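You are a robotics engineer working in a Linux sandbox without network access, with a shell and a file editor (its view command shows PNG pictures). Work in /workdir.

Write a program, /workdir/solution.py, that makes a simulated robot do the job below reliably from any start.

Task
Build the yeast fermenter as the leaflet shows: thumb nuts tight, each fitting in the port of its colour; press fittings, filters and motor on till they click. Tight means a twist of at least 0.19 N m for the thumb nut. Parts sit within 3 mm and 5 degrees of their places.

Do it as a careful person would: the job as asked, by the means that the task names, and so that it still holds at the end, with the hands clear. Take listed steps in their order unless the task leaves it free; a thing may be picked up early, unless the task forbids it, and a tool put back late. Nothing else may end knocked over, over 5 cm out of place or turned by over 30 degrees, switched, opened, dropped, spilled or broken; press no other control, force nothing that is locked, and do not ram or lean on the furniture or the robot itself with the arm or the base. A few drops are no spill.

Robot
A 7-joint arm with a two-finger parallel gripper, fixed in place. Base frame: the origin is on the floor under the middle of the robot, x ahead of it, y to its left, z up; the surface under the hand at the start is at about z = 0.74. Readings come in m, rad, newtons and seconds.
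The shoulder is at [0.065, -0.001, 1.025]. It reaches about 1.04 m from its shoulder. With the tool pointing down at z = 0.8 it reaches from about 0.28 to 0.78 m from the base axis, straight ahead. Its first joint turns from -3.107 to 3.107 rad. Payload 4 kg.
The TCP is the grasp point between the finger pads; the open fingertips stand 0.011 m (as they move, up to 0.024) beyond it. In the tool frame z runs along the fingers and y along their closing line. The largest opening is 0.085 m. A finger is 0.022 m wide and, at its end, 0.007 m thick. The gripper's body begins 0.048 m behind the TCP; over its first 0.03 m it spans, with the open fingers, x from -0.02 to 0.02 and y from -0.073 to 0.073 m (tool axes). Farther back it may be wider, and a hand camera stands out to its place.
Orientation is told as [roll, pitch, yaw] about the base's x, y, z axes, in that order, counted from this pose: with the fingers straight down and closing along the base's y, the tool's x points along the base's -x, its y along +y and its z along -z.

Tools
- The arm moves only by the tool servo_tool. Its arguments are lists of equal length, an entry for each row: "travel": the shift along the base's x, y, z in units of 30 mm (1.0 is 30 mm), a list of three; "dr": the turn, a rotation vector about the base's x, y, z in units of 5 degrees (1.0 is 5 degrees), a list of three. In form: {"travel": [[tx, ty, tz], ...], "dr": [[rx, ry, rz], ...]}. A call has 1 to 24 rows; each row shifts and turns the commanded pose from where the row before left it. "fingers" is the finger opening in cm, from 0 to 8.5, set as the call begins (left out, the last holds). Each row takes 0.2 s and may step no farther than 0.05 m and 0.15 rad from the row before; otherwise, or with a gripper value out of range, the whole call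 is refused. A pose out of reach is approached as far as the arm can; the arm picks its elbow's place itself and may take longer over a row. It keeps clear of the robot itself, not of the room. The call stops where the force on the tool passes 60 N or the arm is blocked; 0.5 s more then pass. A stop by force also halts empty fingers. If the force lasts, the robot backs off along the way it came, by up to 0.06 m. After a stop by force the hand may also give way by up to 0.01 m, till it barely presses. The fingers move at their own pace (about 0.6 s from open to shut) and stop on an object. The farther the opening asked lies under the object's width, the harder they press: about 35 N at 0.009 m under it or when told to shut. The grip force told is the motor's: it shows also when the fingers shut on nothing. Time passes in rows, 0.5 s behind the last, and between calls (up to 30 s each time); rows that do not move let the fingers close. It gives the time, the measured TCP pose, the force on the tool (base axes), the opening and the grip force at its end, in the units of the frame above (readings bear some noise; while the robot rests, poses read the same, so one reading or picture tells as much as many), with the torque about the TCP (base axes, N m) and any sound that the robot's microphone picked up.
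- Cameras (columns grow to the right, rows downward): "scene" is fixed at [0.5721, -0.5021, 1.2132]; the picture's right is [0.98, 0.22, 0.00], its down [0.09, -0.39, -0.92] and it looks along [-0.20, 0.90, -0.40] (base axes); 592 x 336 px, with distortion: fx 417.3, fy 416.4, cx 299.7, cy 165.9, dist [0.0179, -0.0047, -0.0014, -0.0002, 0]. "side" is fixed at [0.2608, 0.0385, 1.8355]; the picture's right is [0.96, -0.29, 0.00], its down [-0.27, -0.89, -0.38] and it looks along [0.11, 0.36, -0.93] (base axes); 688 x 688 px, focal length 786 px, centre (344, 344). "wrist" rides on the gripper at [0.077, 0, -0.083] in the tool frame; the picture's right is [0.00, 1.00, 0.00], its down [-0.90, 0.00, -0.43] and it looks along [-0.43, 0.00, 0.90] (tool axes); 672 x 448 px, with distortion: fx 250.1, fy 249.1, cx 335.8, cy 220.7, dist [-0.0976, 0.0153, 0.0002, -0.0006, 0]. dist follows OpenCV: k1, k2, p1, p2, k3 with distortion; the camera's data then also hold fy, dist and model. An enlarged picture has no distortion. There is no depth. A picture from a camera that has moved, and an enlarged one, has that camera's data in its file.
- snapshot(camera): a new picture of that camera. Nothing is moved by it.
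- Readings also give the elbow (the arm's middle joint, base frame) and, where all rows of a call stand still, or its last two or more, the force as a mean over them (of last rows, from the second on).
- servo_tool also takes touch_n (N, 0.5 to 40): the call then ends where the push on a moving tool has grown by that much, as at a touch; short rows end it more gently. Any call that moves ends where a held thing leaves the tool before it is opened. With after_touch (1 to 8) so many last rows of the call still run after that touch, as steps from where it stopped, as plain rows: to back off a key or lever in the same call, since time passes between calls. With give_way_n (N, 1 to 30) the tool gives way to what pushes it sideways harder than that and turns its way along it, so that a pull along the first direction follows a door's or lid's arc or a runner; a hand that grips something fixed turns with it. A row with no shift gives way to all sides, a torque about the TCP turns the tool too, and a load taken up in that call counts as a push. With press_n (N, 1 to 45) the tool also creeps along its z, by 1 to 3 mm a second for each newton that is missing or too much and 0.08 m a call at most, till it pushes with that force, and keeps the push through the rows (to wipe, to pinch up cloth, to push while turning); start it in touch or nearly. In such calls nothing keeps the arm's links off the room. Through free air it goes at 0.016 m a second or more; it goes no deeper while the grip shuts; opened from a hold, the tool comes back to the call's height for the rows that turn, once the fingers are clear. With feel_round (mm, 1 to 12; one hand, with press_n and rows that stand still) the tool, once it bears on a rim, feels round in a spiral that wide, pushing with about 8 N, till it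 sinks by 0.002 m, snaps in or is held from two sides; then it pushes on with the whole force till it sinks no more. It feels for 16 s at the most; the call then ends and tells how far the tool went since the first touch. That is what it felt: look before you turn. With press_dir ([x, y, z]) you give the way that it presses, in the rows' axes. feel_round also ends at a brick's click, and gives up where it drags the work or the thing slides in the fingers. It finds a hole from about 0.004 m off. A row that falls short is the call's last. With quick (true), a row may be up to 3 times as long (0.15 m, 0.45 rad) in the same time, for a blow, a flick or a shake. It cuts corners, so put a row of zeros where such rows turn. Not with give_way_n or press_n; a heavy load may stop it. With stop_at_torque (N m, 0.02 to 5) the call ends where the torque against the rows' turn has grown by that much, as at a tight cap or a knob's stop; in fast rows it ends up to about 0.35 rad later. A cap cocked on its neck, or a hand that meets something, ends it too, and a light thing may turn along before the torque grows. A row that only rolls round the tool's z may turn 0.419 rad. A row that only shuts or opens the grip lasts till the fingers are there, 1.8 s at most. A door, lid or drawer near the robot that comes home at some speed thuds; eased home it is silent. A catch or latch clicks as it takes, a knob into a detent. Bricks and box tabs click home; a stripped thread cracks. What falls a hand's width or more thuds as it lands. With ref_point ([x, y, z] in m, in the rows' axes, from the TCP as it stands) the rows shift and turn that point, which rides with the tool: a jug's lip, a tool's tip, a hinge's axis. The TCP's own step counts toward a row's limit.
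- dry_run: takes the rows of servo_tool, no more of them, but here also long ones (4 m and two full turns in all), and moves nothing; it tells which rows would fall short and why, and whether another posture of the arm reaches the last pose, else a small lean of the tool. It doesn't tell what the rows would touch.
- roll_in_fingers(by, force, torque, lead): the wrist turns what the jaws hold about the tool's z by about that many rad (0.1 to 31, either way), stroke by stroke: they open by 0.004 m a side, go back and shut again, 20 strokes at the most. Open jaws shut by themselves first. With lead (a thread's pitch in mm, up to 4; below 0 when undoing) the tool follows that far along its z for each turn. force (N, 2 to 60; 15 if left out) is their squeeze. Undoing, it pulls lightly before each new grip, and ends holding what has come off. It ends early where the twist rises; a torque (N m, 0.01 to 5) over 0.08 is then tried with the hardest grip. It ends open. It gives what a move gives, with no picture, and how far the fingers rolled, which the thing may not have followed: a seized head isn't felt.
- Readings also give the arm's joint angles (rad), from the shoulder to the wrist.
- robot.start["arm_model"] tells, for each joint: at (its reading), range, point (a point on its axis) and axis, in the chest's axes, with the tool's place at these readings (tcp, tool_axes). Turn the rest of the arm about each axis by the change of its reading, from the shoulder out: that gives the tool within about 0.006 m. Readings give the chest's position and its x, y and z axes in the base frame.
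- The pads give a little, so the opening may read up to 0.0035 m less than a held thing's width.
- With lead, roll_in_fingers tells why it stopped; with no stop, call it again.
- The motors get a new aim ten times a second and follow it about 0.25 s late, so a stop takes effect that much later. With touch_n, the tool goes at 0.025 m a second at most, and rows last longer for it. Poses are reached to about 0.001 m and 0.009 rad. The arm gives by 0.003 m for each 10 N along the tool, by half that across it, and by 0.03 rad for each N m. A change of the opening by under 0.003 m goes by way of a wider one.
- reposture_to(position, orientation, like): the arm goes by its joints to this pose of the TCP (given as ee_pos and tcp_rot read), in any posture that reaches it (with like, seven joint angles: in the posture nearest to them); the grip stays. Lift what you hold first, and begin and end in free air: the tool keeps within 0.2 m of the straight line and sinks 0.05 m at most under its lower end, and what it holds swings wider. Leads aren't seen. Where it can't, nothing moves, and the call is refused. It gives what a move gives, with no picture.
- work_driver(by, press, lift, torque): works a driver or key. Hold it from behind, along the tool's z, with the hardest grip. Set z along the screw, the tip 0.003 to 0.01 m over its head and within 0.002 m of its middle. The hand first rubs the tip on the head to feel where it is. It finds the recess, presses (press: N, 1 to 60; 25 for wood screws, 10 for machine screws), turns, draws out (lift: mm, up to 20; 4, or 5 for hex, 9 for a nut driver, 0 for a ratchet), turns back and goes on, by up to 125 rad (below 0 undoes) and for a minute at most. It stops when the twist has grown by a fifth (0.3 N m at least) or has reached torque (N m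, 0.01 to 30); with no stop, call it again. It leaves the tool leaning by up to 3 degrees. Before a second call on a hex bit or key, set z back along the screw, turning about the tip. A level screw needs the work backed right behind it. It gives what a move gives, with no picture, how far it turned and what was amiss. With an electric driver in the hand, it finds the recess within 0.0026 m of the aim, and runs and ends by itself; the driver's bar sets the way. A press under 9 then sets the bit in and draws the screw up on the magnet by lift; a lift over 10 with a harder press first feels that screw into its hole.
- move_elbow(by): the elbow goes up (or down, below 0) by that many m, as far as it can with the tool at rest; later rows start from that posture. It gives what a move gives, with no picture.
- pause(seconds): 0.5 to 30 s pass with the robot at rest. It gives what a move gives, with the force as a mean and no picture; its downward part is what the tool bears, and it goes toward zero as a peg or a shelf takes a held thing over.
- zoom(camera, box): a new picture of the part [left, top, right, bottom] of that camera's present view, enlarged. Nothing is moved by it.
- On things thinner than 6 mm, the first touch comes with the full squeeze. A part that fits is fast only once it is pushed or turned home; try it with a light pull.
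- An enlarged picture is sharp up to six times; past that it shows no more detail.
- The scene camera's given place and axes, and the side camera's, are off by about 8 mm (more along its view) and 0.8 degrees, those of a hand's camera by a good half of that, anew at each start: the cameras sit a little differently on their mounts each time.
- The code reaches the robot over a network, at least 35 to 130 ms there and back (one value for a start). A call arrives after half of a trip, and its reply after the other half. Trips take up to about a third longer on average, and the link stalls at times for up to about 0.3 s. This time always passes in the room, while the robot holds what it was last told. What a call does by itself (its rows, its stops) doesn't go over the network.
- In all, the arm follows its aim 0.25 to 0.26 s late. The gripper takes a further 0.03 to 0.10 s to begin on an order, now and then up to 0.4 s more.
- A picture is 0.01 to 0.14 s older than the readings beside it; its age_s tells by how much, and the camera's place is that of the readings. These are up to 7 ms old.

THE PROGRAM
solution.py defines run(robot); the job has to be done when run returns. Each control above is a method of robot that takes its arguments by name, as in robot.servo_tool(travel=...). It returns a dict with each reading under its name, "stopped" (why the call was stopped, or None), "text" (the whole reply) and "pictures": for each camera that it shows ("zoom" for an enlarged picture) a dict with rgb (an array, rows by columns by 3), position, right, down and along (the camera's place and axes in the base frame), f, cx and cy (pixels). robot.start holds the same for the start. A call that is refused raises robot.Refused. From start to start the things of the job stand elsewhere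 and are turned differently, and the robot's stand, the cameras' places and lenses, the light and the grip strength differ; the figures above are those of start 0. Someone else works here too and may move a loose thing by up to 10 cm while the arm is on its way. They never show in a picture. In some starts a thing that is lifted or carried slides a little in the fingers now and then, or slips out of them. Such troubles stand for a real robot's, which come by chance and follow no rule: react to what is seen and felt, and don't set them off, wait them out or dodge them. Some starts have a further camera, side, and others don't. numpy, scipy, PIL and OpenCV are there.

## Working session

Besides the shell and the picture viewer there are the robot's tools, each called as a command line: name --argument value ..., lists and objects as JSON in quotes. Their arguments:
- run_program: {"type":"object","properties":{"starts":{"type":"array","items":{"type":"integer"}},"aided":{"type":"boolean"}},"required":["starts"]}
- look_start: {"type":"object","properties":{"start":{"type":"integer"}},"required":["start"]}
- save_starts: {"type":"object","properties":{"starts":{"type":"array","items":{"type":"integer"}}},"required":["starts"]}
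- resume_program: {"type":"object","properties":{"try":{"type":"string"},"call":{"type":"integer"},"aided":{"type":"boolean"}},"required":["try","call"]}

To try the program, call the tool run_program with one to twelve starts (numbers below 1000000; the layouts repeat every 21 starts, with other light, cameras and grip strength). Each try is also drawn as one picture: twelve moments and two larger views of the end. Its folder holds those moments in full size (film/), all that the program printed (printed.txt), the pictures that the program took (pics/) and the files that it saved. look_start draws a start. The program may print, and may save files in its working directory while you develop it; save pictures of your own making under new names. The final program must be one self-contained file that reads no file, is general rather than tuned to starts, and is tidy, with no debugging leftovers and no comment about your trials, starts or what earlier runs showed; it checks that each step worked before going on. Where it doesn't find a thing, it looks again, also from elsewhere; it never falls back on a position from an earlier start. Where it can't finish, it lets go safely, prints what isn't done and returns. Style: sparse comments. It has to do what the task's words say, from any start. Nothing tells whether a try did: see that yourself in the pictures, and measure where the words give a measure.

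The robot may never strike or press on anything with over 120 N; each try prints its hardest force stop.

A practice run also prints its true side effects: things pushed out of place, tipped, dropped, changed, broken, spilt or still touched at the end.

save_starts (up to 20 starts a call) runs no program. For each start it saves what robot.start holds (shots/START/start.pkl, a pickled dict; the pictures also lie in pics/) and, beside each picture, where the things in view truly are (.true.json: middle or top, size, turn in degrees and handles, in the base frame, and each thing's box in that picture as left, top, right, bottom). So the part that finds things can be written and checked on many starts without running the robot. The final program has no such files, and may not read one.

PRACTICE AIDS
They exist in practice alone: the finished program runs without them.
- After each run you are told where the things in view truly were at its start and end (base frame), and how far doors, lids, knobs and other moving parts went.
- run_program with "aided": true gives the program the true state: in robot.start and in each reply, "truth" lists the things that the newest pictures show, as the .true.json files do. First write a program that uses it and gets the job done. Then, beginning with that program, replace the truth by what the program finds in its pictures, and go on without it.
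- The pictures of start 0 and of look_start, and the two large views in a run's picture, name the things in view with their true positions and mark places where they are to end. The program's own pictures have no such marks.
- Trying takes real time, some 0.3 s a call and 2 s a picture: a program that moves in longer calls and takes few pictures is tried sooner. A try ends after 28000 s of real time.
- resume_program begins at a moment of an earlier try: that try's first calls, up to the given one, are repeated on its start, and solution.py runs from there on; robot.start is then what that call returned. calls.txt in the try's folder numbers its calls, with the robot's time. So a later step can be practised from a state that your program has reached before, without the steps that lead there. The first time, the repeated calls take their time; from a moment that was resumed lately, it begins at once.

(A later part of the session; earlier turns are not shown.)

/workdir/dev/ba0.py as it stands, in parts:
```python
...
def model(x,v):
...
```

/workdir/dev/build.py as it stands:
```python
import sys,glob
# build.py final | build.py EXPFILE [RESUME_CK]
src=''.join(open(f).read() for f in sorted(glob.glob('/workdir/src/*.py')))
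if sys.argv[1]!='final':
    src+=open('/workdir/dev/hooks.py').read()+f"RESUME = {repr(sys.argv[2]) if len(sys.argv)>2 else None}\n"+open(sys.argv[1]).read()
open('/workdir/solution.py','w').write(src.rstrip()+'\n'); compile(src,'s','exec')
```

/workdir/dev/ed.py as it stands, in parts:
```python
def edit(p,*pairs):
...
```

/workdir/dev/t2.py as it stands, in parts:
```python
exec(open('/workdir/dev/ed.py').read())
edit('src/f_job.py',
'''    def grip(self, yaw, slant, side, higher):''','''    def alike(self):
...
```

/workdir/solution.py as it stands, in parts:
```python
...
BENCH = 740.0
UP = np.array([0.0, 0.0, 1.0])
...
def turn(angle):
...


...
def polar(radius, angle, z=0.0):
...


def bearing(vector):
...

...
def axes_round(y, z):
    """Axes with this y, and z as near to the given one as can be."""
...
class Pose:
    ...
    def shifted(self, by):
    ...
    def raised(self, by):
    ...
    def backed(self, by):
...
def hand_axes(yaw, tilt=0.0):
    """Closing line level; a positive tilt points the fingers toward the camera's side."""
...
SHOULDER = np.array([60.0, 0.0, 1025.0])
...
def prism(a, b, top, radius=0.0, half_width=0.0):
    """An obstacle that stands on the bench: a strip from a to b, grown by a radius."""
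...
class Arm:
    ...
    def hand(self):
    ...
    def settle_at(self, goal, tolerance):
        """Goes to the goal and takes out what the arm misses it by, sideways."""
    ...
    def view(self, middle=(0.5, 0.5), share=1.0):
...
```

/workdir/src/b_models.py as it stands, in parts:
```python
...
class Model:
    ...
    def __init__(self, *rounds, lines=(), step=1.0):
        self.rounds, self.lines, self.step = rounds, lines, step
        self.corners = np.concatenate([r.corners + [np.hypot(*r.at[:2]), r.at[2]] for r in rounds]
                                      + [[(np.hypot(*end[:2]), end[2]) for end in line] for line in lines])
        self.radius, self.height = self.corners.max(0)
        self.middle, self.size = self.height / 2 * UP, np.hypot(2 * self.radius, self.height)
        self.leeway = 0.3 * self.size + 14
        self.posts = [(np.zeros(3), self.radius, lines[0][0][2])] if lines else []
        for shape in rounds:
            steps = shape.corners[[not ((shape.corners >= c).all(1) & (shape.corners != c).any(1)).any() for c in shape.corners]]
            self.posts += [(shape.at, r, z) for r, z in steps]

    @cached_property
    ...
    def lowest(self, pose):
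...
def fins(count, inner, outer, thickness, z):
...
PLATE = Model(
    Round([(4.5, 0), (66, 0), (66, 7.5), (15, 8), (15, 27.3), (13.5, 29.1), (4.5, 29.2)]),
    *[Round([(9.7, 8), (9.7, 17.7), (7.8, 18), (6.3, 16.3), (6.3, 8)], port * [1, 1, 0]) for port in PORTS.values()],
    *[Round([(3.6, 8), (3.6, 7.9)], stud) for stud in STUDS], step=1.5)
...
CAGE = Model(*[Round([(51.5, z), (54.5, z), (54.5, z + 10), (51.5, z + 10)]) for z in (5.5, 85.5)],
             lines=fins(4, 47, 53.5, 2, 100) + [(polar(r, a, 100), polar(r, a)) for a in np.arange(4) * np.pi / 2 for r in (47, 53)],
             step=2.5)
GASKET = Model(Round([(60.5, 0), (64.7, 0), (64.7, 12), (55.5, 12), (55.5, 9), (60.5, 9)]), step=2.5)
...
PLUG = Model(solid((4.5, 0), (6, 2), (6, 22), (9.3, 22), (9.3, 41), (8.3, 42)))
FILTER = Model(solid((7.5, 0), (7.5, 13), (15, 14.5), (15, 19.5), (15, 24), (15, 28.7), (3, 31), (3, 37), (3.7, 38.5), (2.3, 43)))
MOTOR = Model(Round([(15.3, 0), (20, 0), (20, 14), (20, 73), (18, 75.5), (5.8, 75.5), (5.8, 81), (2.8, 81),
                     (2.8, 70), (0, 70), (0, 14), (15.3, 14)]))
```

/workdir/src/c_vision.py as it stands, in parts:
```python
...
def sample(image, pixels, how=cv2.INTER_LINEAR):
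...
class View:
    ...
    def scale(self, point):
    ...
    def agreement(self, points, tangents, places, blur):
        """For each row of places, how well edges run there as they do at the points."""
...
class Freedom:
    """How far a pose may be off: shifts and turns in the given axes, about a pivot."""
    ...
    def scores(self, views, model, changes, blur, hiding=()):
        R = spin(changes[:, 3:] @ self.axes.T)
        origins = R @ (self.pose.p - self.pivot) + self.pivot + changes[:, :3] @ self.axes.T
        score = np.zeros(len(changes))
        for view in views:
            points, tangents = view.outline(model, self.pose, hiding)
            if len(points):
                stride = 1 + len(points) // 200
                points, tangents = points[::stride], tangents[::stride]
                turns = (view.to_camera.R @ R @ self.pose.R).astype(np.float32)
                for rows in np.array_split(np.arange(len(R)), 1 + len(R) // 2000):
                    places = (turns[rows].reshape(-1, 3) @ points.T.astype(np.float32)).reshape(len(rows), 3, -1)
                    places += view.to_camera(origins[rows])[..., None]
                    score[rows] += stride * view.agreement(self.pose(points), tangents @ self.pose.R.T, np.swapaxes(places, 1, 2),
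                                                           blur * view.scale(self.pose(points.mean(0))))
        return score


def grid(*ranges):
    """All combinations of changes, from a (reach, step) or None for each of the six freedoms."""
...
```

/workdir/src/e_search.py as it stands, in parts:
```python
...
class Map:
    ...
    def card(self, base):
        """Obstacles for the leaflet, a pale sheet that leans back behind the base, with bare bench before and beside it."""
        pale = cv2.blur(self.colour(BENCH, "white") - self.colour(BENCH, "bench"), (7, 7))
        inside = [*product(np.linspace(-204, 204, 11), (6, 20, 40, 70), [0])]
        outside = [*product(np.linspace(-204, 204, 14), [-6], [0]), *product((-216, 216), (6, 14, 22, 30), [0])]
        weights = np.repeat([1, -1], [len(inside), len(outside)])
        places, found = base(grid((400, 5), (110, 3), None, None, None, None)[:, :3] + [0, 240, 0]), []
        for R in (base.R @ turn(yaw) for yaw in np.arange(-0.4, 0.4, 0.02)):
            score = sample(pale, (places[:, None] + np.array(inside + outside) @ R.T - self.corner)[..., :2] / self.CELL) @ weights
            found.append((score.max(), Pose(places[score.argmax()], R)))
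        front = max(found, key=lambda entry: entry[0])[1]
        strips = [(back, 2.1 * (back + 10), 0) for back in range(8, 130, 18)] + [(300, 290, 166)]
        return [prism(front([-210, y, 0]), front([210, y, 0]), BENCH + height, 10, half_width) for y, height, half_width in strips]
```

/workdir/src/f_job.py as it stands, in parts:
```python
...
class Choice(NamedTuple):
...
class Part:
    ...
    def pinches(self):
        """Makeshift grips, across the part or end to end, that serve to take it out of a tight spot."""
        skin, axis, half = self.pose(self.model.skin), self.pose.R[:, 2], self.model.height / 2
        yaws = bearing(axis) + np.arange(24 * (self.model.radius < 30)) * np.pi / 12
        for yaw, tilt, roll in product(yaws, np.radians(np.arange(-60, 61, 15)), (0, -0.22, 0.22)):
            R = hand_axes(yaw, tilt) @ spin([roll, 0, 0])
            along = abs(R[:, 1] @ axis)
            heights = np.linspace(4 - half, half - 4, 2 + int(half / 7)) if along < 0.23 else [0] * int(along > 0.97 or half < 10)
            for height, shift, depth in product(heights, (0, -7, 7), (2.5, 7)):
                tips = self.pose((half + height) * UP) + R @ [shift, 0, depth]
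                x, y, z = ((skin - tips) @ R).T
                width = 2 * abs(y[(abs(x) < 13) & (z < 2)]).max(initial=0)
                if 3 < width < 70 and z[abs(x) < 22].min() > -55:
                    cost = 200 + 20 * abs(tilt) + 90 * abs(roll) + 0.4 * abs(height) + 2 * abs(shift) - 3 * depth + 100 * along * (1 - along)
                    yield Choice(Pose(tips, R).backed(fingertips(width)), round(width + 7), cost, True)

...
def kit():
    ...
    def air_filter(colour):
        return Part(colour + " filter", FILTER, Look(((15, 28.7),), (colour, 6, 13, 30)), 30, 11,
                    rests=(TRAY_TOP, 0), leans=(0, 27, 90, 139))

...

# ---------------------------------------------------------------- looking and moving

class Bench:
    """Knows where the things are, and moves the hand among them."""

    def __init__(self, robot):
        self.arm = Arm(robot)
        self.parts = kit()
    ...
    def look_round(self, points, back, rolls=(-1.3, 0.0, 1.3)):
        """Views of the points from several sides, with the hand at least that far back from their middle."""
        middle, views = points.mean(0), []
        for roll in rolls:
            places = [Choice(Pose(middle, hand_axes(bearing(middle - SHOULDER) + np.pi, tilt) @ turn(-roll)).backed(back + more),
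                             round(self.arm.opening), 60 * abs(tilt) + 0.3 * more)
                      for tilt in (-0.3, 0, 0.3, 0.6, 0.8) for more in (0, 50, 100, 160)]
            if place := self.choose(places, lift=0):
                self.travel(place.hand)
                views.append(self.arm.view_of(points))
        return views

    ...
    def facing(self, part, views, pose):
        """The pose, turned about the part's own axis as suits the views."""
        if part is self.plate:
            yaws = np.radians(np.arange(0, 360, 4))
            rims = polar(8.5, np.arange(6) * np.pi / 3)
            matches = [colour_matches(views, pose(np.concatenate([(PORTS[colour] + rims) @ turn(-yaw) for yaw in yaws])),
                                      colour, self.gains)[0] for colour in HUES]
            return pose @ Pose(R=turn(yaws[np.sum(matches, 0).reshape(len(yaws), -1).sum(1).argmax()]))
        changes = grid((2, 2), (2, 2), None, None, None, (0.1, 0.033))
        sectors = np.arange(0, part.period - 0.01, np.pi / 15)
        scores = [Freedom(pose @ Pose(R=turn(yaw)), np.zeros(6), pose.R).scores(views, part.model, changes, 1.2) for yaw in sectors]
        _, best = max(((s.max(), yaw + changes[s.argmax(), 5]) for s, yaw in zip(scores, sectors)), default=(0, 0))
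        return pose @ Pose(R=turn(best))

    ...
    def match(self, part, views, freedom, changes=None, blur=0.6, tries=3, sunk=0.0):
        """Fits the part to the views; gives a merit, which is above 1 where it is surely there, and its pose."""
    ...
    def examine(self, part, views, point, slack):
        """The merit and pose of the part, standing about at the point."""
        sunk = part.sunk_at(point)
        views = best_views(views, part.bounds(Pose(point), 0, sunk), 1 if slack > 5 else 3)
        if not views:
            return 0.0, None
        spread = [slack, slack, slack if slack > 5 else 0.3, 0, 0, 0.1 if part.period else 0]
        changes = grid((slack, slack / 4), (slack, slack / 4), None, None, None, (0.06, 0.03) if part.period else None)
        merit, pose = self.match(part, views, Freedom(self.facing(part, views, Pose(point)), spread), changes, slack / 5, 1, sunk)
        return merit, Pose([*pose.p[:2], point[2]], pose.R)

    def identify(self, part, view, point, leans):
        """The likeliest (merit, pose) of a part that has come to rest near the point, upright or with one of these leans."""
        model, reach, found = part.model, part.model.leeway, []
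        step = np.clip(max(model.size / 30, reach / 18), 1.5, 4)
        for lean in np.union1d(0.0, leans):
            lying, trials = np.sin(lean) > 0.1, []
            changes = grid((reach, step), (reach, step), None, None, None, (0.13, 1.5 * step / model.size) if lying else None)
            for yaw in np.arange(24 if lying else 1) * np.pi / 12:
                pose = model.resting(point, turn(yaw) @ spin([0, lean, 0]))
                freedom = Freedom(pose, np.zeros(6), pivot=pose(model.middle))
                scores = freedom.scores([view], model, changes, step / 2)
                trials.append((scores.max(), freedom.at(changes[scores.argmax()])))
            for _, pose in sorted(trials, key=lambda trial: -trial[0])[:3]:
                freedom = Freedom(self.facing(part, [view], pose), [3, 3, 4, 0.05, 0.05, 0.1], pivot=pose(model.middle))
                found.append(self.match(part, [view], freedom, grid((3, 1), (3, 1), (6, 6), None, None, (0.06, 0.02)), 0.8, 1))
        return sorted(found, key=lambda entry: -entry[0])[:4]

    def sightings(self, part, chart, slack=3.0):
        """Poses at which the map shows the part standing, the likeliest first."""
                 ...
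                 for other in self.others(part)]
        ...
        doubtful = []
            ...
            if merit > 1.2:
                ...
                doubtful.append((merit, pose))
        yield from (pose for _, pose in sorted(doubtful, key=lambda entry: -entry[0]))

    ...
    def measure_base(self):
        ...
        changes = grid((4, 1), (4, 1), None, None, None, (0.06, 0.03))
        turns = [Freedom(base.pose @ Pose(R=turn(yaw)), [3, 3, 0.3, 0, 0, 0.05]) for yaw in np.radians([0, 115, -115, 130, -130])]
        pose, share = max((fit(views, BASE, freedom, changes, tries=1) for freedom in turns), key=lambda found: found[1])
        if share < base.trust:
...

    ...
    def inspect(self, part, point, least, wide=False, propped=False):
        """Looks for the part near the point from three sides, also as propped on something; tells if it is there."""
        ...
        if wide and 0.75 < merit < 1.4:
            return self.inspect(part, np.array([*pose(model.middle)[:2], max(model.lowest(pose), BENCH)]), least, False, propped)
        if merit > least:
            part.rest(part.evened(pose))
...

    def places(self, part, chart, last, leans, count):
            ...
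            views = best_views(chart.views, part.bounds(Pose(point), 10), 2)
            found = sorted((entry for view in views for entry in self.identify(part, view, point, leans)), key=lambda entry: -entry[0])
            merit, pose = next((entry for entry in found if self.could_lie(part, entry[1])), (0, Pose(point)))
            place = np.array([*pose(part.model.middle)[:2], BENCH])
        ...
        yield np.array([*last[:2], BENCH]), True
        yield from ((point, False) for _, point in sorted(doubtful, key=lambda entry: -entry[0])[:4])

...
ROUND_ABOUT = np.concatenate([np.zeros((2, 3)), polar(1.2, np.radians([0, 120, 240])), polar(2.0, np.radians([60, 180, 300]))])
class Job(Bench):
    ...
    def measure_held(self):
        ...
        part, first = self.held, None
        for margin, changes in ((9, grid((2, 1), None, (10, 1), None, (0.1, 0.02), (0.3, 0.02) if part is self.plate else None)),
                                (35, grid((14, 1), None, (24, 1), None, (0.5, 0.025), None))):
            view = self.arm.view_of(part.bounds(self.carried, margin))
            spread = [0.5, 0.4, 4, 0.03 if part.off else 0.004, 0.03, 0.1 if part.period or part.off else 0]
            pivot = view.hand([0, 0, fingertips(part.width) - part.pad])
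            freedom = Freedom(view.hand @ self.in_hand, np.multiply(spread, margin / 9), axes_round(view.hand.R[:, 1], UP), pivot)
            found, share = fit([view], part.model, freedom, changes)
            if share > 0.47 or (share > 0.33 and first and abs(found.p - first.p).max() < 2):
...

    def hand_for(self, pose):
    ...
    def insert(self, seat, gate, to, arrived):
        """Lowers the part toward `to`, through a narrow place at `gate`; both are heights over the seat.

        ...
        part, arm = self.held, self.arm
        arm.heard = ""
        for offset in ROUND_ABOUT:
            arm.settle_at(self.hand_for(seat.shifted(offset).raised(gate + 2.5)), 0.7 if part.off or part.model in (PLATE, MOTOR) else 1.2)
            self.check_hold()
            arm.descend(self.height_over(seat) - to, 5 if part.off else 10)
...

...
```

```bash
cd /workdir && python3 - <<'EOF'
import sys; sys.path.insert(0,'/workdir/dev')
from ed import edit
edit('src/b_models.py',
'''            steps = shape.corners[[not ((shape.corners >= c).all(1) & (shape.corners != c).any(1)).any() for c in shape.corners]]
            self.posts += [(shape.at, r, z) for r, z in steps]
''','''            outermost = [not ((shape.corners >= c).all(1) & (shape.corners != c).any(1)).any() for c in shape.corners]
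            self.posts += [(shape.at, r, z) for r, z in shape.corners[outermost]]
''',
'''             lines=fins(4, 47, 53.5, 2, 100) + [(polar(r, a, 100), polar(r, a)) for a in np.arange(4) * np.pi / 2 for r in (47, 53)],
             step=2.5)''','''             lines=fins(4, 47, 53.5, 2, 100)
             + [(polar(r, a, 100), polar(r, a)) for a in np.arange(4) * np.pi / 2 for r in (47, 53)], step=2.5)''',
'''(15, 28.7), (3, 31), (3, 37), (3.7, 38.5), (2.3, 43)))''','''(15, 28.7),
                     (3, 31), (3, 37), (3.7, 38.5), (2.3, 43)))''')
edit('src/c_vision.py',
'''                    score[rows] += stride * view.agreement(self.pose(points), tangents @ self.pose.R.T, np.swapaxes(places, 1, 2),
                                                           blur * view.scale(self.pose(points.mean(0))))
''','''                    score[rows] += stride * view.agreement(
                        self.pose(points), tangents @ self.pose.R.T, np.swapaxes(places, 1, 2),
                        blur * view.scale(self.pose(points.mean(0))))
''')
edit('src/e_search.py',
'''            score = sample(pale, (places[:, None] + np.array(inside + outside) @ R.T - self.corner)[..., :2] / self.CELL) @ weights
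''','''            points = places[:, None] + np.array(inside + outside) @ R.T
            score = sample(pale, (points - self.corner)[..., :2] / self.CELL) @ weights
''',
'''        return [prism(front([-210, y, 0]), front([210, y, 0]), BENCH + height, 10, half_width) for y, height, half_width in strips]
''','''        return [prism(front([-210, y, 0]), front([210, y, 0]), BENCH + height, 10, half_width)
                for y, height, half_width in strips]
''')
edit('src/f_job.py',
'''            heights = np.linspace(4 - half, half - 4, 2 + int(half / 7)) if along < 0.23 else [0] * int(along > 0.97 or half < 10)
''','''            endwise = [0] if along > 0.97 or half < 10 else []
            heights = np.linspace(4 - half, half - 4, 2 + int(half / 7)) if along < 0.23 else endwise
''',
'''                    cost = 200 + 20 * abs(tilt) + 90 * abs(roll) + 0.4 * abs(height) + 2 * abs(shift) - 3 * depth + 100 * along * (1 - along)
''','''                    cost = 200 + 20 * abs(tilt) + 90 * abs(roll) + 100 * along * (1 - along)
                    cost += 0.4 * abs(height) + 2 * abs(shift) - 3 * depth
''',
'''        middle, views = points.mean(0), []
        for roll in rolls:
            places = [Choice(Pose(middle, hand_axes(bearing(middle - SHOULDER) + np.pi, tilt) @ turn(-roll)).backed(back + more),
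''','''        middle, views = points.mean(0), []
        yaw = bearing(middle - SHOULDER) + np.pi
        for roll in rolls:
            places = [Choice(Pose(middle, hand_axes(yaw, tilt) @ turn(-roll)).backed(back + more),
''',
'''.scores(views, part.model, changes, 1.2) for yaw in sectors]''','''.scores(views, part.model, changes, 1.2)
                  for yaw in sectors]''',
'''        merit, pose = self.match(part, views, Freedom(self.facing(part, views, Pose(point)), spread), changes, slack / 5, 1, sunk)
''','''        freedom = Freedom(self.facing(part, views, Pose(point)), spread)
        merit, pose = self.match(part, views, freedom, changes, slack / 5, 1, sunk)
''',
'''[3, 3, 0.3, 0, 0, 0.05]) for yaw in np.radians([0, 115''','''[3, 3, 0.3, 0, 0, 0.05])
                 for yaw in np.radians([0, 115''',
'''            return self.inspect(part, np.array([*pose(model.middle)[:2], max(model.lowest(pose), BENCH)]), least, False, propped)
''','''            closer = np.array([*pose(model.middle)[:2], max(model.lowest(pose), BENCH)])
            return self.inspect(part, closer, least, False, propped)
''',
'''            found = sorted((entry for view in views for entry in self.identify(part, view, point, leans)), key=lambda entry: -entry[0])
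''','''            found = ranked(entry for view in views for entry in self.identify(part, view, point, leans))
''',
'''        return sorted(found, key=lambda entry: -entry[0])[:4]''','''        return ranked(found)[:4]''',
'''(pose for _, pose in sorted(doubtful, key=lambda entry: -entry[0]))''','''(pose for _, pose in ranked(doubtful))''',
'''for _, point in sorted(doubtful, key=lambda entry: -entry[0])[:4])''','''for _, point in ranked(doubtful)[:4])''',
'''in sorted(trials, key=lambda trial: -trial[0])[:3]:''','''in ranked(trials)[:3]:''',
'''# ---------------------------------------------------------------- looking and moving

''','''# ---------------------------------------------------------------- looking and moving

def ranked(entries):
    return sorted(entries, key=lambda entry: -entry[0])


''',
'''        for margin, changes in ((9, grid((2, 1), None, (10, 1), None, (0.1, 0.02), (0.3, 0.02) if part is self.plate else None)),
                                (35, grid((14, 1), None, (24, 1), None, (0.5, 0.025), None))):
''','''        near = grid((2, 1), None, (10, 1), None, (0.1, 0.02), (0.3, 0.02) if part is self.plate else None)
        far = grid((14, 1), None, (24, 1), None, (0.5, 0.025), None)
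        for margin, changes in ((9, near), (35, far)):
''',
'''            freedom = Freedom(view.hand @ self.in_hand, np.multiply(spread, margin / 9), axes_round(view.hand.R[:, 1], UP), pivot)
''','''            axes = axes_round(view.hand.R[:, 1], UP)
            freedom = Freedom(view.hand @ self.in_hand, np.multiply(spread, margin / 9), axes, pivot)
''',
'''        arm.heard = ""
        for offset in ROUND_ABOUT:
            arm.settle_at(self.hand_for(seat.shifted(offset).raised(gate + 2.5)), 0.7 if part.off or part.model in (PLATE, MOTOR) else 1.2)
''','''        tolerance = 0.7 if part.off or part.model in (PLATE, MOTOR) else 1.2
        arm.heard = ""
        for offset in ROUND_ABOUT:
            arm.settle_at(self.hand_for(seat.shifted(offset).raised(gate + 2.5)), tolerance)
''')
EOF
python3 dev/build.py final && cp -r src dev/src_backup9 && cp solution.py dev/final_A.py && grep -c "" solution.py && grep -n "open(\|pickle\|truth" solution.py
```

```text
1860
```

run_program --starts '[136,137,138,139,140,141,142,143,144,145,146,147]'

```text
start 136: the program ran to its end; ended at 1442 s after 481 calls; force stops 0; side effects: none; picture: runs/028_start136/film.png
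truly, at the start (base frame, m): stirrer shaft middle [0.501, 0.28, 0.811], turned -28.0 degrees; impeller middle [0.377, 0.212, 0.755], turned -45.0 degrees; impeller middle [0.433, 0.156, 0.755], turned -45.0 degrees; spacer sleeve middle [0.476, 0.113, 0.762], turned -45.0 degrees; glass cylinder middle [0.279, 0.656, 0.8], turned -42.0 degrees; baffle cage middle [0.124, 0.766, 0.79], turned -105.0 degrees; rim gasket middle [-0.014, 0.625, 0.746], turned -30.0 degrees; head plate middle [0.143, 0.526, 0.754], turned -49.0 degrees; thumb nut middle [0.6, 0.472, 0.748], turned -82.0 degrees; thumb nut middle [0.4, 0.627, 0.748], turned -126.0 degrees; thumb nut middle [0.211, 0.357, 0.748], turned 87.0 degrees; acidity probe middle [0.642, 0.382, 0.829], turned -39.0 degrees; oxygen probe middle [0.681, 0.351, 0.829], turned -39.0 degrees; temperature probe middle [0.72, 0.32, 0.829], turned -39.0 degrees; sparger tube middle [0.759, 0.289, 0.829], turned -39.0 degrees; condenser middle [0.549, 0.254, 0.792], turned -28.0 degrees
truly, at the end (base frame, m): stirrer shaft middle [0.382, 0.467, 0.837], turned 2.0 degrees; impeller middle [0.382, 0.467, 0.811], turned -44.0 degrees; impeller middle [0.382, 0.467, 0.853], turned -45.0 degrees; spacer sleeve middle [0.382, 0.467, 0.832], turned 37.0 degrees; glass cylinder middle [0.382, 0.467, 0.822], turned -57.0 degrees; baffle cage middle [0.382, 0.468, 0.82], turned -44.0 degrees; rim gasket middle [0.383, 0.468, 0.879], turned -60.0 degrees; head plate middle [0.39, 0.476, 0.899], turned -45.0 degrees; thumb nut middle [0.31, 0.493, 0.901], turned -97.0 degrees; thumb nut middle [0.408, 0.395, 0.901], turned -171.0 degrees; thumb nut middle [0.436, 0.521, 0.901], turned -29.0 degrees; acidity probe middle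 [0.343, 0.457, 0.87], turned -39.0 degrees; oxygen probe middle [0.42, 0.478, 0.87], turned -83.0 degrees; temperature probe middle [0.392, 0.506, 0.87], turned -9.0 degrees; sparger tube middle [0.353, 0.496, 0.87], turned -24.0 degrees; condenser middle [0.41, 0.439, 0.923], turned -13.0 degrees
Trying the cage again: the arm stopped on its way: stopped in row 9: the held thing left the tool; the commanded pose is now the measured one.
The fermenter is built.

start 137: the program ran to its end; ended at 1311 s after 418 calls; force stops 0; side effects: none; picture: runs/028_start137/film.png
truly, at the start (base frame, m): stirrer shaft middle [0.602, 0.245, 0.811], turned -40.0 degrees; impeller middle [0.509, 0.182, 0.755], turned -49.0 degrees; impeller middle [0.562, 0.122, 0.755], turned -49.0 degrees; spacer sleeve middle [0.602, 0.077, 0.762], turned -49.0 degrees; glass cylinder middle [0.367, 0.582, 0.8], turned 46.0 degrees; baffle cage middle [0.223, 0.675, 0.79], turned 42.0 degrees; rim gasket middle [0.061, 0.561, 0.746], turned 111.0 degrees; head plate middle [0.224, 0.45, 0.754], turned -45.0 degrees; thumb nut middle [0.4, 0.248, 0.748], turned -107.0 degrees; thumb nut middle [0.328, 0.272, 0.748], turned -93.0 degrees; thumb nut middle [0.293, 0.329, 0.748], turned 76.0 degrees; acidity probe middle [0.692, 0.315, 0.829], turned -28.0 degrees; oxygen probe middle [0.737, 0.291, 0.829], turned -28.0 degrees; temperature probe middle [0.781, 0.268, 0.829], turned -28.0 degrees; sparger tube middle [0.825, 0.245, 0.829], turned -28.0 degrees; condenser middle [0.645, 0.21, 0.792], turned -40.0 degrees
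truly, at the end (base frame, m): stirrer shaft middle [0.453, 0.396, 0.837], turned -24.0 degrees; impeller middle [0.453, 0.396, 0.853], turned -46.0 degrees; impeller middle [0.453, 0.396, 0.811], turned -44.0 degrees; spacer sleeve middle [0.452, 0.396, 0.832], turned 35.0 degrees; glass cylinder middle [0.452, 0.396, 0.822], turned 32.0 degrees; baffle cage middle [0.453, 0.398, 0.82], turned -46.0 degrees; rim gasket middle [0.453, 0.396, 0.879], turned 50.0 degrees; head plate middle [0.461, 0.405, 0.899], turned -45.0 degrees; thumb nut middle [0.38, 0.422, 0.901], turned -44.0 degrees; thumb nut middle [0.507, 0.45, 0.901], turned 140.0 degrees; thumb nut middle [0.479, 0.324, 0.901], turned 44.0 degrees; acidity probe middle [0.414, 0.386, 0.87], turned -28.0 degrees; oxygen probe middle [0.492, 0.407, 0.87], turned -58.0 degrees; temperature probe middle [0.464, 0.435, 0.87], turned 2.0 degrees; sparger tube middle [0.425, 0.425, 0.87], turned -58.0 degrees; condenser middle [0.481, 0.368, 0.923], turned -10.0 degrees
The fermenter is built.

start 138: the program ran to its end; ended at 1436 s after 484 calls; force stops 0; side effects: none; picture: runs/028_start138/film.png
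truly, at the start (base frame, m): stirrer shaft middle [0.466, -0.041, 0.811], turned -85.0 degrees; impeller middle [0.383, -0.08, 0.755], turned -100.0 degrees; impeller middle [0.369, -0.159, 0.755], turned -100.0 degrees; spacer sleeve middle [0.359, -0.218, 0.762], turned -100.0 degrees; glass cylinder middle [0.564, 0.32, 0.8], turned 15.0 degrees; baffle cage middle [0.611, 0.5, 0.79], turned 124.0 degrees; rim gasket middle [0.397, 0.508, 0.746], turned -158.0 degrees; head plate middle [0.351, 0.316, 0.754], turned -99.0 degrees; thumb nut middle [0.314, 0.164, 0.748], turned -165.0 degrees; thumb nut middle [0.308, 0.049, 0.748], turned -107.0 degrees; thumb nut middle [0.31, 0.116, 0.748], turned -93.0 degrees; acidity probe middle [0.566, -0.072, 0.829], turned -93.0 degrees; oxygen probe middle [0.564, -0.122, 0.829], turned -93.0 degrees; temperature probe middle [0.562, -0.172, 0.829], turned -93.0 degrees; sparger tube middle [0.56, -0.222, 0.829], turned -93.0 degrees; condenser middle [0.471, -0.096, 0.792], turned -85.0 degrees
truly, at the end (base frame, m): stirrer shaft middle [0.5, 0.11, 0.837], turned -64.0 degrees; impeller middle [0.5, 0.11, 0.853], turned -90.0 degrees; impeller middle [0.5, 0.11, 0.811], turned -90.0 degrees; spacer sleeve middle [0.5, 0.11, 0.832], turned -24.0 degrees; glass cylinder middle [0.501, 0.11, 0.822], turned -12.0 degrees; baffle cage middle [0.501, 0.109, 0.82], turned -180.0 degrees; rim gasket middle [0.501, 0.11, 0.879], turned 128.0 degrees; head plate middle [0.511, 0.11, 0.899], turned -90.0 degrees; thumb nut middle [0.468, 0.18, 0.901], turned 167.0 degrees; thumb nut middle [0.468, 0.04, 0.901], turned -117.0 degrees; thumb nut middle [0.577, 0.11, 0.901], turned 129.0 degrees; acidity probe middle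 [0.465, 0.13, 0.87], turned -78.0 degrees; oxygen probe middle [0.534, 0.09, 0.87], turned -123.0 degrees; temperature probe middle [0.534, 0.13, 0.87], turned -48.0 degrees; sparger tube middle [0.499, 0.15, 0.87], turned 58.0 degrees; condenser middle [0.5, 0.07, 0.923], turned -55.0 degrees
Trying the shaft again: the shaft is not in the fingers as it should be.
Trying the cage again: the arm stopped on its way: stopped in row 14: the held thing left the tool; the commanded pose is now the measured one.
The fermenter is built.

start 139: the program ran to its end; ended at 1325 s after 426 calls; force stops 0; side effects: none; picture: runs/028_start139/film.png
truly, at the start (base frame, m): stirrer shaft middle [0.495, 0.296, 0.811], turned -41.0 degrees; impeller middle [0.365, 0.236, 0.755], turned -48.0 degrees; impeller middle [0.418, 0.176, 0.755], turned -48.0 degrees; spacer sleeve middle [0.458, 0.131, 0.762], turned -48.0 degrees; glass cylinder middle [0.304, 0.644, 0.8], turned -44.0 degrees; baffle cage middle [0.218, 0.761, 0.79], turned -37.0 degrees; rim gasket middle [0.026, 0.683, 0.746], turned 29.0 degrees; head plate middle [0.184, 0.506, 0.754], turned -63.0 degrees; thumb nut middle [0.259, 0.296, 0.748], turned 140.0 degrees; thumb nut middle [0.25, 0.357, 0.748], turned -143.0 degrees; thumb nut middle [0.553, 0.537, 0.748], turned 126.0 degrees; acidity probe middle [0.653, 0.302, 0.829], turned -44.0 degrees; oxygen probe middle [0.689, 0.267, 0.829], turned -44.0 degrees; temperature probe middle [0.725, 0.233, 0.829], turned -44.0 degrees; sparger tube middle [0.761, 0.198, 0.829], turned -44.0 degrees; condenser middle [0.536, 0.259, 0.792], turned -41.0 degrees
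truly, at the end (base frame, m): stirrer shaft middle [0.417, 0.432, 0.837], turned -26.0 degrees; impeller middle [0.417, 0.431, 0.811], turned -46.0 degrees; impeller middle [0.417, 0.432, 0.853], turned -45.0 degrees; spacer sleeve middle [0.418, 0.432, 0.832], turned 16.0 degrees; glass cylinder middle [0.418, 0.432, 0.822], turned -57.0 degrees; baffle cage middle [0.417, 0.433, 0.82], turned -136.0 degrees; rim gasket middle [0.418, 0.432, 0.879], turned 1.0 degrees; head plate middle [0.425, 0.44, 0.899], turned -45.0 degrees; thumb nut middle [0.444, 0.359, 0.901], turned 108.0 degrees; thumb nut middle [0.345, 0.458, 0.901], turned -157.0 degrees; thumb nut middle [0.472, 0.486, 0.901], turned 56.0 degrees; acidity probe middle [0.379, 0.422, 0.87], turned -32.0 degrees; oxygen probe middle [0.456, 0.443, 0.87], turned -89.0 degrees; temperature probe middle [0.428, 0.471, 0.87], turned -14.0 degrees; sparger tube middle [0.389, 0.46, 0.87], turned -13.0 degrees; condenser middle [0.446, 0.404, 0.923], turned -28.0 degrees
The fermenter is built.

start 140: the program ran to its end; ended at 1361 s after 429 calls; force stops 0; side effects: none; picture: runs/028_start140/film.png
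truly, at the start (base frame, m): stirrer shaft middle [0.514, -0.182, 0.811], turned -78.0 degrees; impeller middle [0.363, -0.231, 0.755], turned -76.0 degrees; impeller middle [0.382, -0.309, 0.755], turned -76.0 degrees; spacer sleeve middle [0.396, -0.367, 0.762], turned -76.0 degrees; glass cylinder middle [0.55, 0.191, 0.8], turned 98.0 degrees; baffle cage middle [0.569, 0.394, 0.79], turned -40.0 degrees; rim gasket middle [0.389, 0.434, 0.746], turned 114.0 degrees; head plate middle [0.374, 0.238, 0.754], turned -98.0 degrees; thumb nut middle [0.376, -0.108, 0.748], turned 60.0 degrees; thumb nut middle [0.638, -0.046, 0.748], turned -120.0 degrees; thumb nut middle [0.282, -0.039, 0.748], turned -143.0 degrees; acidity probe middle [0.706, -0.139, 0.829], turned -108.0 degrees; oxygen probe middle [0.691, -0.186, 0.829], turned -108.0 degrees; temperature probe middle [0.675, -0.234, 0.829], turned -108.0 degrees; sparger tube middle [0.659, -0.281, 0.829], turned -108.0 degrees; condenser middle [0.525, -0.236, 0.792], turned -78.0 degrees
truly, at the end (base frame, m): stirrer shaft middle [0.5, 0.01, 0.837], turned -63.0 degrees; impeller middle [0.5, 0.01, 0.811], turned -31.0 degrees; impeller middle [0.501, 0.01, 0.853], turned -30.0 degrees; spacer sleeve middle [0.5, 0.01, 0.832], turned -13.0 degrees; glass cylinder middle [0.501, 0.01, 0.822], turned 82.0 degrees; baffle cage middle [0.502, 0.01, 0.82], turned 0.0 degrees; rim gasket middle [0.502, 0.009, 0.879], turned 40.0 degrees; head plate middle [0.512, 0.011, 0.899], turned -90.0 degrees; thumb nut middle [0.577, 0.01, 0.901], turned -8.0 degrees; thumb nut middle [0.468, 0.08, 0.901], turned -117.0 degrees; thumb nut middle [0.468, -0.06, 0.901], turned -136.0 degrees; acidity probe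 middle [0.466, 0.031, 0.87], turned -108.0 degrees; oxygen probe middle [0.535, -0.009, 0.87], turned -138.0 degrees; temperature probe middle [0.535, 0.031, 0.87], turned -63.0 degrees; sparger tube middle [0.5, 0.051, 0.87], turned 42.0 degrees; condenser middle [0.5, -0.029, 0.923], turned -50.0 degrees
The fermenter is built.

start 141: the program ran to its end; ended at 1329 s after 424 calls; force stops 0; side effects: none; picture: runs/028_start141/film.png
truly, at the start (base frame, m): stirrer shaft middle [0.473, -0.09, 0.811], turned -78.0 degrees; impeller middle [0.381, -0.109, 0.755], turned -88.0 degrees; impeller middle [0.384, -0.189, 0.755], turned -88.0 degrees; spacer sleeve middle [0.386, -0.249, 0.762], turned -88.0 degrees; glass cylinder middle [0.597, 0.306, 0.8], turned -24.0 degrees; baffle cage middle [0.603, 0.516, 0.79], turned -134.0 degrees; rim gasket middle [0.41, 0.477, 0.746], turned -5.0 degrees; head plate middle [0.372, 0.289, 0.754], turned -101.0 degrees; thumb nut middle [0.295, -0.024, 0.748], turned 157.0 degrees; thumb nut middle [0.636, -0.008, 0.748], turned -18.0 degrees; thumb nut middle [0.311, -0.289, 0.748], turned 37.0 degrees; acidity probe middle [0.662, -0.108, 0.829], turned -56.0 degrees; oxygen probe middle [0.69, -0.15, 0.829], turned -56.0 degrees; temperature probe middle [0.718, -0.191, 0.829], turned -56.0 degrees; sparger tube middle [0.746, -0.232, 0.829], turned -56.0 degrees; condenser middle [0.485, -0.144, 0.792], turned -78.0 degrees
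truly, at the end (base frame, m): stirrer shaft middle [0.5, 0.06, 0.837], turned -63.0 degrees; impeller middle [0.5, 0.06, 0.853], turned -90.0 degrees; impeller middle [0.5, 0.06, 0.811], turned -28.0 degrees; spacer sleeve middle [0.5, 0.06, 0.832], turned -30.0 degrees; glass cylinder middle [0.501, 0.06, 0.822], turned -54.0 degrees; baffle cage middle [0.5, 0.061, 0.82], turned 91.0 degrees; rim gasket middle [0.501, 0.06, 0.879], turned -81.0 degrees; head plate middle [0.512, 0.06, 0.899], turned -90.0 degrees; thumb nut middle [0.577, 0.06, 0.901], turned 59.0 degrees; thumb nut middle [0.467, -0.01, 0.901], turned -16.0 degrees; thumb nut middle [0.468, 0.13, 0.901], turned 97.0 degrees; acidity probe middle [0.466, 0.08, 0.87], turned -55.0 degrees; oxygen probe middle [0.535, 0.04, 0.87], turned -100.0 degrees; temperature probe middle [0.535, 0.08, 0.87], turned -25.0 degrees; sparger tube middle [0.5, 0.1, 0.87], turned -56.0 degrees; condenser middle [0.5, 0.02, 0.923], turned -63.0 degrees
The fermenter is built.

start 142: the program ran to its end; ended at 1469 s after 520 calls; force stops 0; side effects: none; picture: runs/028_start142/film.png
truly, at the start (base frame, m): stirrer shaft middle [0.622, 0.178, 0.811], turned -68.0 degrees; impeller middle [0.491, 0.063, 0.755], turned -36.0 degrees; impeller middle [0.556, 0.016, 0.755], turned -36.0 degrees; spacer sleeve middle [0.604, -0.02, 0.762], turned -36.0 degrees; glass cylinder middle [0.356, 0.498, 0.8], turned 56.0 degrees; baffle cage middle [0.212, 0.663, 0.79], turned 134.0 degrees; rim gasket middle [0.03, 0.517, 0.746], turned 113.0 degrees; head plate middle [0.207, 0.37, 0.754], turned -33.0 degrees; thumb nut middle [0.577, 0.386, 0.748], turned -135.0 degrees; thumb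 nut middle [0.54, 0.235, 0.748], turned 73.0 degrees; thumb nut middle [0.498, -0.06, 0.748], turned -148.0 degrees; acidity probe middle [0.657, 0.35, 0.829], turned -33.0 degrees; oxygen probe middle [0.699, 0.323, 0.829], turned -33.0 degrees; temperature probe middle [0.741, 0.296, 0.829], turned -33.0 degrees; sparger tube middle [0.783, 0.268, 0.829], turned -33.0 degrees; condenser middle [0.643, 0.127, 0.792], turned -68.0 degrees
truly, at the end (base frame, m): stirrer shaft middle [0.453, 0.326, 0.837], turned -37.0 degrees; impeller middle [0.452, 0.325, 0.853], turned 14.0 degrees; impeller middle [0.453, 0.326, 0.811], turned -30.0 degrees; spacer sleeve middle [0.453, 0.326, 0.832], turned 19.0 degrees; glass cylinder middle [0.453, 0.325, 0.822], turned 38.0 degrees; baffle cage middle [0.454, 0.326, 0.82], turned 136.0 degrees; rim gasket middle [0.453, 0.325, 0.879], turned 94.0 degrees; head plate middle [0.46, 0.334, 0.899], turned -45.0 degrees; thumb nut middle [0.38, 0.352, 0.901], turned -113.0 degrees; thumb nut middle [0.507, 0.38, 0.901], turned 107.0 degrees; thumb nut middle [0.479, 0.253, 0.901], turned -107.0 degrees; acidity probe middle [0.414, 0.316, 0.87], turned -33.0 degrees; oxygen probe middle [0.491, 0.336, 0.87], turned -78.0 degrees; temperature probe middle [0.463, 0.365, 0.87], turned -15.0 degrees; sparger tube middle [0.424, 0.354, 0.87], turned -4.0 degrees; condenser middle [0.48, 0.298, 0.923], turned -38.0 degrees
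Trying the lower impeller again: the arm stopped on its way: stopped in row 10: the held thing left the tool; the commanded pose is now the measured one.
The fermenter is built.

start 143: the program ran to its end; ended at 1480 s after 502 calls; force stops 0; side effects: none; picture: runs/028_start143/film.png
truly, at the start (base frame, m): stirrer shaft middle [0.451, 0.261, 0.811], turned -28.0 degrees; impeller middle [0.346, 0.195, 0.755], turned -37.0 degrees; impeller middle [0.41, 0.147, 0.755], turned -37.0 degrees; spacer sleeve middle [0.458, 0.111, 0.762], turned -37.0 degrees; glass cylinder middle [0.298, 0.657, 0.8], turned -144.0 degrees; baffle cage middle [0.147, 0.721, 0.79], turned 134.0 degrees; rim gasket middle [-0.039, 0.673, 0.746], turned -110.0 degrees; head plate middle [0.11, 0.506, 0.754], turned -30.0 degrees; thumb nut middle [0.495, 0.507, 0.748], turned 148.0 degrees; thumb nut middle [0.234, 0.562, 0.748], turned 29.0 degrees; thumb nut middle [0.199, 0.363, 0.748], turned -83.0 degrees; acidity probe middle [0.63, 0.392, 0.829], turned -49.0 degrees; oxygen probe middle [0.663, 0.354, 0.829], turned -49.0 degrees; temperature probe middle [0.696, 0.317, 0.829], turned -49.0 degrees; sparger tube middle [0.729, 0.279, 0.829], turned -49.0 degrees; condenser middle [0.499, 0.236, 0.792], turned -28.0 degrees
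truly, at the end (base frame, m): stirrer shaft middle [0.347, 0.431, 0.837], turned 2.0 degrees; impeller middle [0.347, 0.431, 0.811], turned -46.0 degrees; impeller middle [0.347, 0.432, 0.853], turned 15.0 degrees; spacer sleeve middle [0.347, 0.431, 0.832], turned 36.0 degrees; glass cylinder middle [0.347, 0.432, 0.822], turned 174.0 degrees; baffle cage middle [0.346, 0.433, 0.82], turned -136.0 degrees; rim gasket middle [0.347, 0.433, 0.879], turned 177.0 degrees; head plate middle [0.355, 0.44, 0.899], turned -45.0 degrees; thumb nut middle [0.373, 0.359, 0.901], turned 134.0 degrees; thumb nut middle [0.401, 0.486, 0.901], turned -69.0 degrees; thumb nut middle [0.274, 0.458, 0.901], turned -112.0 degrees; acidity probe middle [0.308, 0.422, 0.87], turned -49.0 degrees; oxygen probe middle [0.386, 0.442, 0.87], turned -94.0 degrees; temperature probe middle [0.357, 0.47, 0.87], turned -19.0 degrees; sparger tube middle [0.319, 0.46, 0.87], turned -94.0 degrees; condenser middle [0.375, 0.403, 0.923], turned -12.0 degrees
Trying the glass again: the arm stopped on its way: stopped in row 11: the held thing left the tool; the commanded pose is now the measured one.
The fermenter is built.

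start 144: the program ran to its end; ended at 1385 s after 452 calls; force stops 0; side effects: none; picture: runs/028_start144/film.png
truly, at the start (base frame, m): stirrer shaft middle [0.482, -0.148, 0.811], turned -65.0 degrees; impeller middle [0.372, -0.099, 0.755], turned -89.0 degrees; impeller middle [0.373, -0.179, 0.755], turned -89.0 degrees; spacer sleeve middle [0.373, -0.239, 0.762], turned -89.0 degrees; glass cylinder middle [0.564, 0.281, 0.8], turned 106.0 degrees; baffle cage middle [0.569, 0.453, 0.79], turned 134.0 degrees; rim gasket middle [0.32, 0.51, 0.746], turned -123.0 degrees; head plate middle [0.386, 0.291, 0.754], turned -86.0 degrees; thumb nut middle [0.375, 0.048, 0.748], turned 162.0 degrees; thumb nut middle [0.286, -0.179, 0.748], turned -75.0 degrees; thumb nut middle [0.267, 0.32, 0.748], turned -102.0 degrees; acidity probe middle [0.619, -0.131, 0.829], turned -86.0 degrees; oxygen probe middle [0.623, -0.181, 0.829], turned -86.0 degrees; temperature probe middle [0.626, -0.231, 0.829], turned -86.0 degrees; sparger tube middle [0.629, -0.281, 0.829], turned -86.0 degrees; condenser middle [0.505, -0.198, 0.792], turned -65.0 degrees
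truly, at the end (base frame, m): stirrer shaft middle [0.5, 0.06, 0.837], turned -37.0 degrees; impeller middle [0.5, 0.06, 0.853], turned -89.0 degrees; impeller middle [0.5, 0.06, 0.811], turned -30.0 degrees; spacer sleeve middle [0.5, 0.06, 0.832], turned -11.0 degrees; glass cylinder middle [0.501, 0.06, 0.822], turned 77.0 degrees; baffle cage middle [0.502, 0.06, 0.82], turned -180.0 degrees; rim gasket middle [0.501, 0.06, 0.879], turned -169.0 degrees; head plate middle [0.512, 0.06, 0.899], turned -90.0 degrees; thumb nut middle [0.577, 0.06, 0.901], turned -74.0 degrees; thumb nut middle [0.467, -0.01, 0.901], turned -49.0 degrees; thumb nut middle [0.468, 0.13, 0.901], turned -156.0 degrees; acidity probe middle [0.466, 0.08, 0.87], turned -76.0 degrees; oxygen probe middle [0.535, 0.04, 0.87], turned -132.0 degrees; temperature probe middle [0.535, 0.08, 0.87], turned -42.0 degrees; sparger tube middle [0.501, 0.1, 0.87], turned -117.0 degrees; condenser middle [0.5, 0.02, 0.923], turned -35.0 degrees
Trying the motor again: the arm stopped on its way: stopped in row 11: the held thing left the tool; the commanded pose is now the measured one.
The fermenter is built.

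start 145: the program ran to its end; ended at 1399 s after 473 calls; force stops 0; side effects: none; picture: runs/028_start145/film.png
truly, at the start (base frame, m): stirrer shaft middle [0.49, 0.219, 0.811], turned -47.0 degrees; impeller middle [0.445, 0.113, 0.755], turned -41.0 degrees; impeller middle [0.506, 0.061, 0.755], turned -41.0 degrees; spacer sleeve middle [0.551, 0.022, 0.762], turned -41.0 degrees; glass cylinder middle [0.318, 0.562, 0.8], turned -60.0 degrees; baffle cage middle [0.171, 0.691, 0.79], turned 149.0 degrees; rim gasket middle [0.038, 0.558, 0.746], turned -35.0 degrees; head plate middle [0.178, 0.426, 0.754], turned -58.0 degrees; thumb nut middle [0.272, 0.25, 0.748], turned -110.0 degrees; thumb nut middle [0.274, 0.317, 0.748], turned -149.0 degrees; thumb nut middle [0.467, -0.02, 0.748], turned -122.0 degrees; acidity probe middle [0.614, 0.274, 0.829], turned -44.0 degrees; oxygen probe middle [0.649, 0.239, 0.829], turned -44.0 degrees; temperature probe middle [0.685, 0.204, 0.829], turned -44.0 degrees; sparger tube middle [0.721, 0.169, 0.829], turned -44.0 degrees; condenser middle [0.527, 0.179, 0.792], turned -47.0 degrees
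truly, at the end (base frame, m): stirrer shaft middle [0.417, 0.361, 0.837], turned -32.0 degrees; impeller middle [0.417, 0.361, 0.853], turned 15.0 degrees; impeller middle [0.417, 0.361, 0.811], turned 16.0 degrees; spacer sleeve middle [0.417, 0.361, 0.832], turned 22.0 degrees; glass cylinder middle [0.417, 0.361, 0.822], turned -76.0 degrees; baffle cage middle [0.416, 0.363, 0.82], turned 46.0 degrees; rim gasket middle [0.417, 0.361, 0.879], turned -64.0 degrees; head plate middle [0.425, 0.369, 0.899], turned -45.0 degrees; thumb nut middle [0.345, 0.387, 0.901], turned -124.0 degrees; thumb nut middle [0.472, 0.415, 0.901], turned 18.0 degrees; thumb nut middle [0.444, 0.289, 0.901], turned -83.0 degrees; acidity probe middle [0.378, 0.351, 0.87], turned -30.0 degrees; oxygen probe middle [0.456, 0.372, 0.87], turned -74.0 degrees; temperature probe middle [0.427, 0.4, 0.87], turned 1.0 degrees; sparger tube middle [0.389, 0.39, 0.87], turned -101.0 degrees; condenser middle [0.445, 0.333, 0.923], turned -16.0 degrees
The fermenter is built.

start 146: the program ran to its end; ended at 1562 s after 523 calls; force stops 0; side effects: none; picture: runs/028_start146/film.png
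truly, at the start (base frame, m): stirrer shaft middle [0.485, 0.319, 0.811], turned -35.0 degrees; impeller middle [0.319, 0.263, 0.755], turned -44.0 degrees; impeller middle [0.377, 0.208, 0.755], turned -44.0 degrees; spacer sleeve middle [0.42, 0.167, 0.762], turned -44.0 degrees; glass cylinder middle [0.263, 0.671, 0.8], turned -103.0 degrees; baffle cage middle [0.125, 0.779, 0.79], turned 136.0 degrees; rim gasket middle [-0.009, 0.688, 0.746], turned 145.0 degrees; head plate middle [0.153, 0.521, 0.754], turned -45.0 degrees; thumb nut middle [0.29, 0.336, 0.748], turned -52.0 degrees; thumb nut middle [0.057, 0.585, 0.748], turned 114.0 degrees; thumb nut middle [0.553, 0.49, 0.748], turned 175.0 degrees; acidity probe middle [0.658, 0.383, 0.829], turned -61.0 degrees; oxygen probe middle [0.682, 0.339, 0.829], turned -61.0 degrees; temperature probe middle [0.706, 0.295, 0.829], turned -61.0 degrees; sparger tube middle [0.73, 0.251, 0.829], turned -61.0 degrees; condenser middle [0.53, 0.287, 0.792], turned -35.0 degrees
truly, at the end (base frame, m): stirrer shaft middle [0.382, 0.467, 0.837], turned -5.0 degrees; impeller middle [0.382, 0.467, 0.853], turned -45.0 degrees; impeller middle [0.382, 0.467, 0.811], turned 15.0 degrees; spacer sleeve middle [0.382, 0.467, 0.832], turned 19.0 degrees; glass cylinder middle [0.383, 0.467, 0.822], turned -104.0 degrees; baffle cage middle [0.382, 0.468, 0.82], turned 45.0 degrees; rim gasket middle [0.383, 0.468, 0.879], turned 116.0 degrees; head plate middle [0.39, 0.475, 0.899], turned -45.0 degrees; thumb nut middle [0.31, 0.493, 0.901], turned -126.0 degrees; thumb nut middle [0.436, 0.521, 0.901], turned -29.0 degrees; thumb nut middle [0.408, 0.394, 0.901], turned 133.0 degrees; acidity probe middle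 [0.343, 0.457, 0.87], turned -61.0 degrees; oxygen probe middle [0.421, 0.478, 0.87], turned -106.0 degrees; temperature probe middle [0.392, 0.506, 0.87], turned -31.0 degrees; sparger tube middle [0.354, 0.495, 0.87], turned 89.0 degrees; condenser middle [0.41, 0.439, 0.923], turned -20.0 degrees
Trying the lower impeller again: the arm stopped on its way: stopped in row 9: the held thing left the tool; the commanded pose is now the measured one.
Trying the head plate again: the arm stopped on its way: stopped in row 9: the held thing left the tool; the commanded pose is now the measured one.
The fermenter is built.

start 147: the program ran to its end; ended at 1359 s after 434 calls; force stops 0; side effects: none; picture: runs/028_start147/film.png
truly, at the start (base frame, m): stirrer shaft middle [0.497, 0.311, 0.811], turned -17.0 degrees; impeller middle [0.44, 0.197, 0.755], turned -40.0 degrees; impeller middle [0.502, 0.146, 0.755], turned -40.0 degrees; spacer sleeve middle [0.548, 0.108, 0.762], turned -40.0 degrees; glass cylinder middle [0.264, 0.624, 0.8], turned 78.0 degrees; baffle cage middle [0.12, 0.773, 0.79], turned -152.0 degrees; rim gasket middle [-0.019, 0.613, 0.746], turned 8.0 degrees; head plate middle [0.129, 0.486, 0.754], turned -45.0 degrees; thumb nut middle [0.381, 0.279, 0.748], turned 121.0 degrees; thumb nut middle [0.218, 0.37, 0.748], turned -42.0 degrees; thumb nut middle [0.052, 0.401, 0.748], turned -41.0 degrees; acidity probe middle [0.57, 0.494, 0.829], turned -44.0 degrees; oxygen probe middle [0.606, 0.459, 0.829], turned -44.0 degrees; temperature probe middle [0.642, 0.424, 0.829], turned -44.0 degrees; sparger tube middle [0.677, 0.389, 0.829], turned -44.0 degrees; condenser middle [0.549, 0.294, 0.792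], turned -17.0 degrees
truly, at the end (base frame, m): stirrer shaft middle [0.347, 0.431, 0.837], turned 12.0 degrees; impeller middle [0.347, 0.432, 0.853], turned -45.0 degrees; impeller middle [0.347, 0.431, 0.811], turned 16.0 degrees; spacer sleeve middle [0.347, 0.431, 0.832], turned 26.0 degrees; glass cylinder middle [0.347, 0.433, 0.822], turned 48.0 degrees; baffle cage middle [0.347, 0.431, 0.82], turned -134.0 degrees; rim gasket middle [0.348, 0.434, 0.879], turned -19.0 degrees; head plate middle [0.354, 0.44, 0.899], turned -45.0 degrees; thumb nut middle [0.274, 0.458, 0.901], turned -164.0 degrees; thumb nut middle [0.401, 0.486, 0.901], turned 109.0 degrees; thumb nut middle [0.373, 0.359, 0.901], turned -109.0 degrees; acidity probe middle [0.308, 0.421, 0.87], turned -59.0 degrees; oxygen probe middle [0.385, 0.442, 0.87], turned -105.0 degrees; temperature probe middle [0.357, 0.47, 0.87], turned -15.0 degrees; sparger tube middle [0.318, 0.46, 0.87], turned 90.0 degrees; condenser middle [0.374, 0.403, 0.923], turned -3.0 degrees
The fermenter is built.
```

```bash
cd /workdir && ls runs/028_start147 runs/028_start147/film && ls runs/028_start147/pics | tail -8 && python3 -c "
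import cv2,glob
for f in sorted(glob.glob('runs/028_start147/film/*'))[-4:]: print(f, cv2.imread(f).shape if f.endswith('png') else '')"; tail -5 runs/028_start147/calls.txt
```

```text
runs/028_start147:
calls.txt
film
film.png
pics
printed.txt
solution.py

runs/028_start147/film:
00_0s.png
01_36s.png
02_82s.png
03_119s.png
04_171s.png
05_222s.png
06_309s.png
07_389s.png
08_694s.png
09_1094s.png
10_1217s.png
11_1359s.png
468_zoom.json
468_zoom.png
471_zoom.json
471_zoom.png
478_zoom.json
478_zoom.png
484_zoom.json
484_zoom.png
runs/028_start147/film/08_694s.png (400, 640, 3)
runs/028_start147/film/09_1094s.png (400, 640, 3)
runs/028_start147/film/10_1217s.png (400, 640, 3)
runs/028_start147/film/11_1359s.png (400, 640, 3)
430 1353.8 s servo_tool
431 1355.5 s servo_tool
432 1355.6 s zoom
433 1356.8 s servo_tool
434 1358.5 s servo_tool
```

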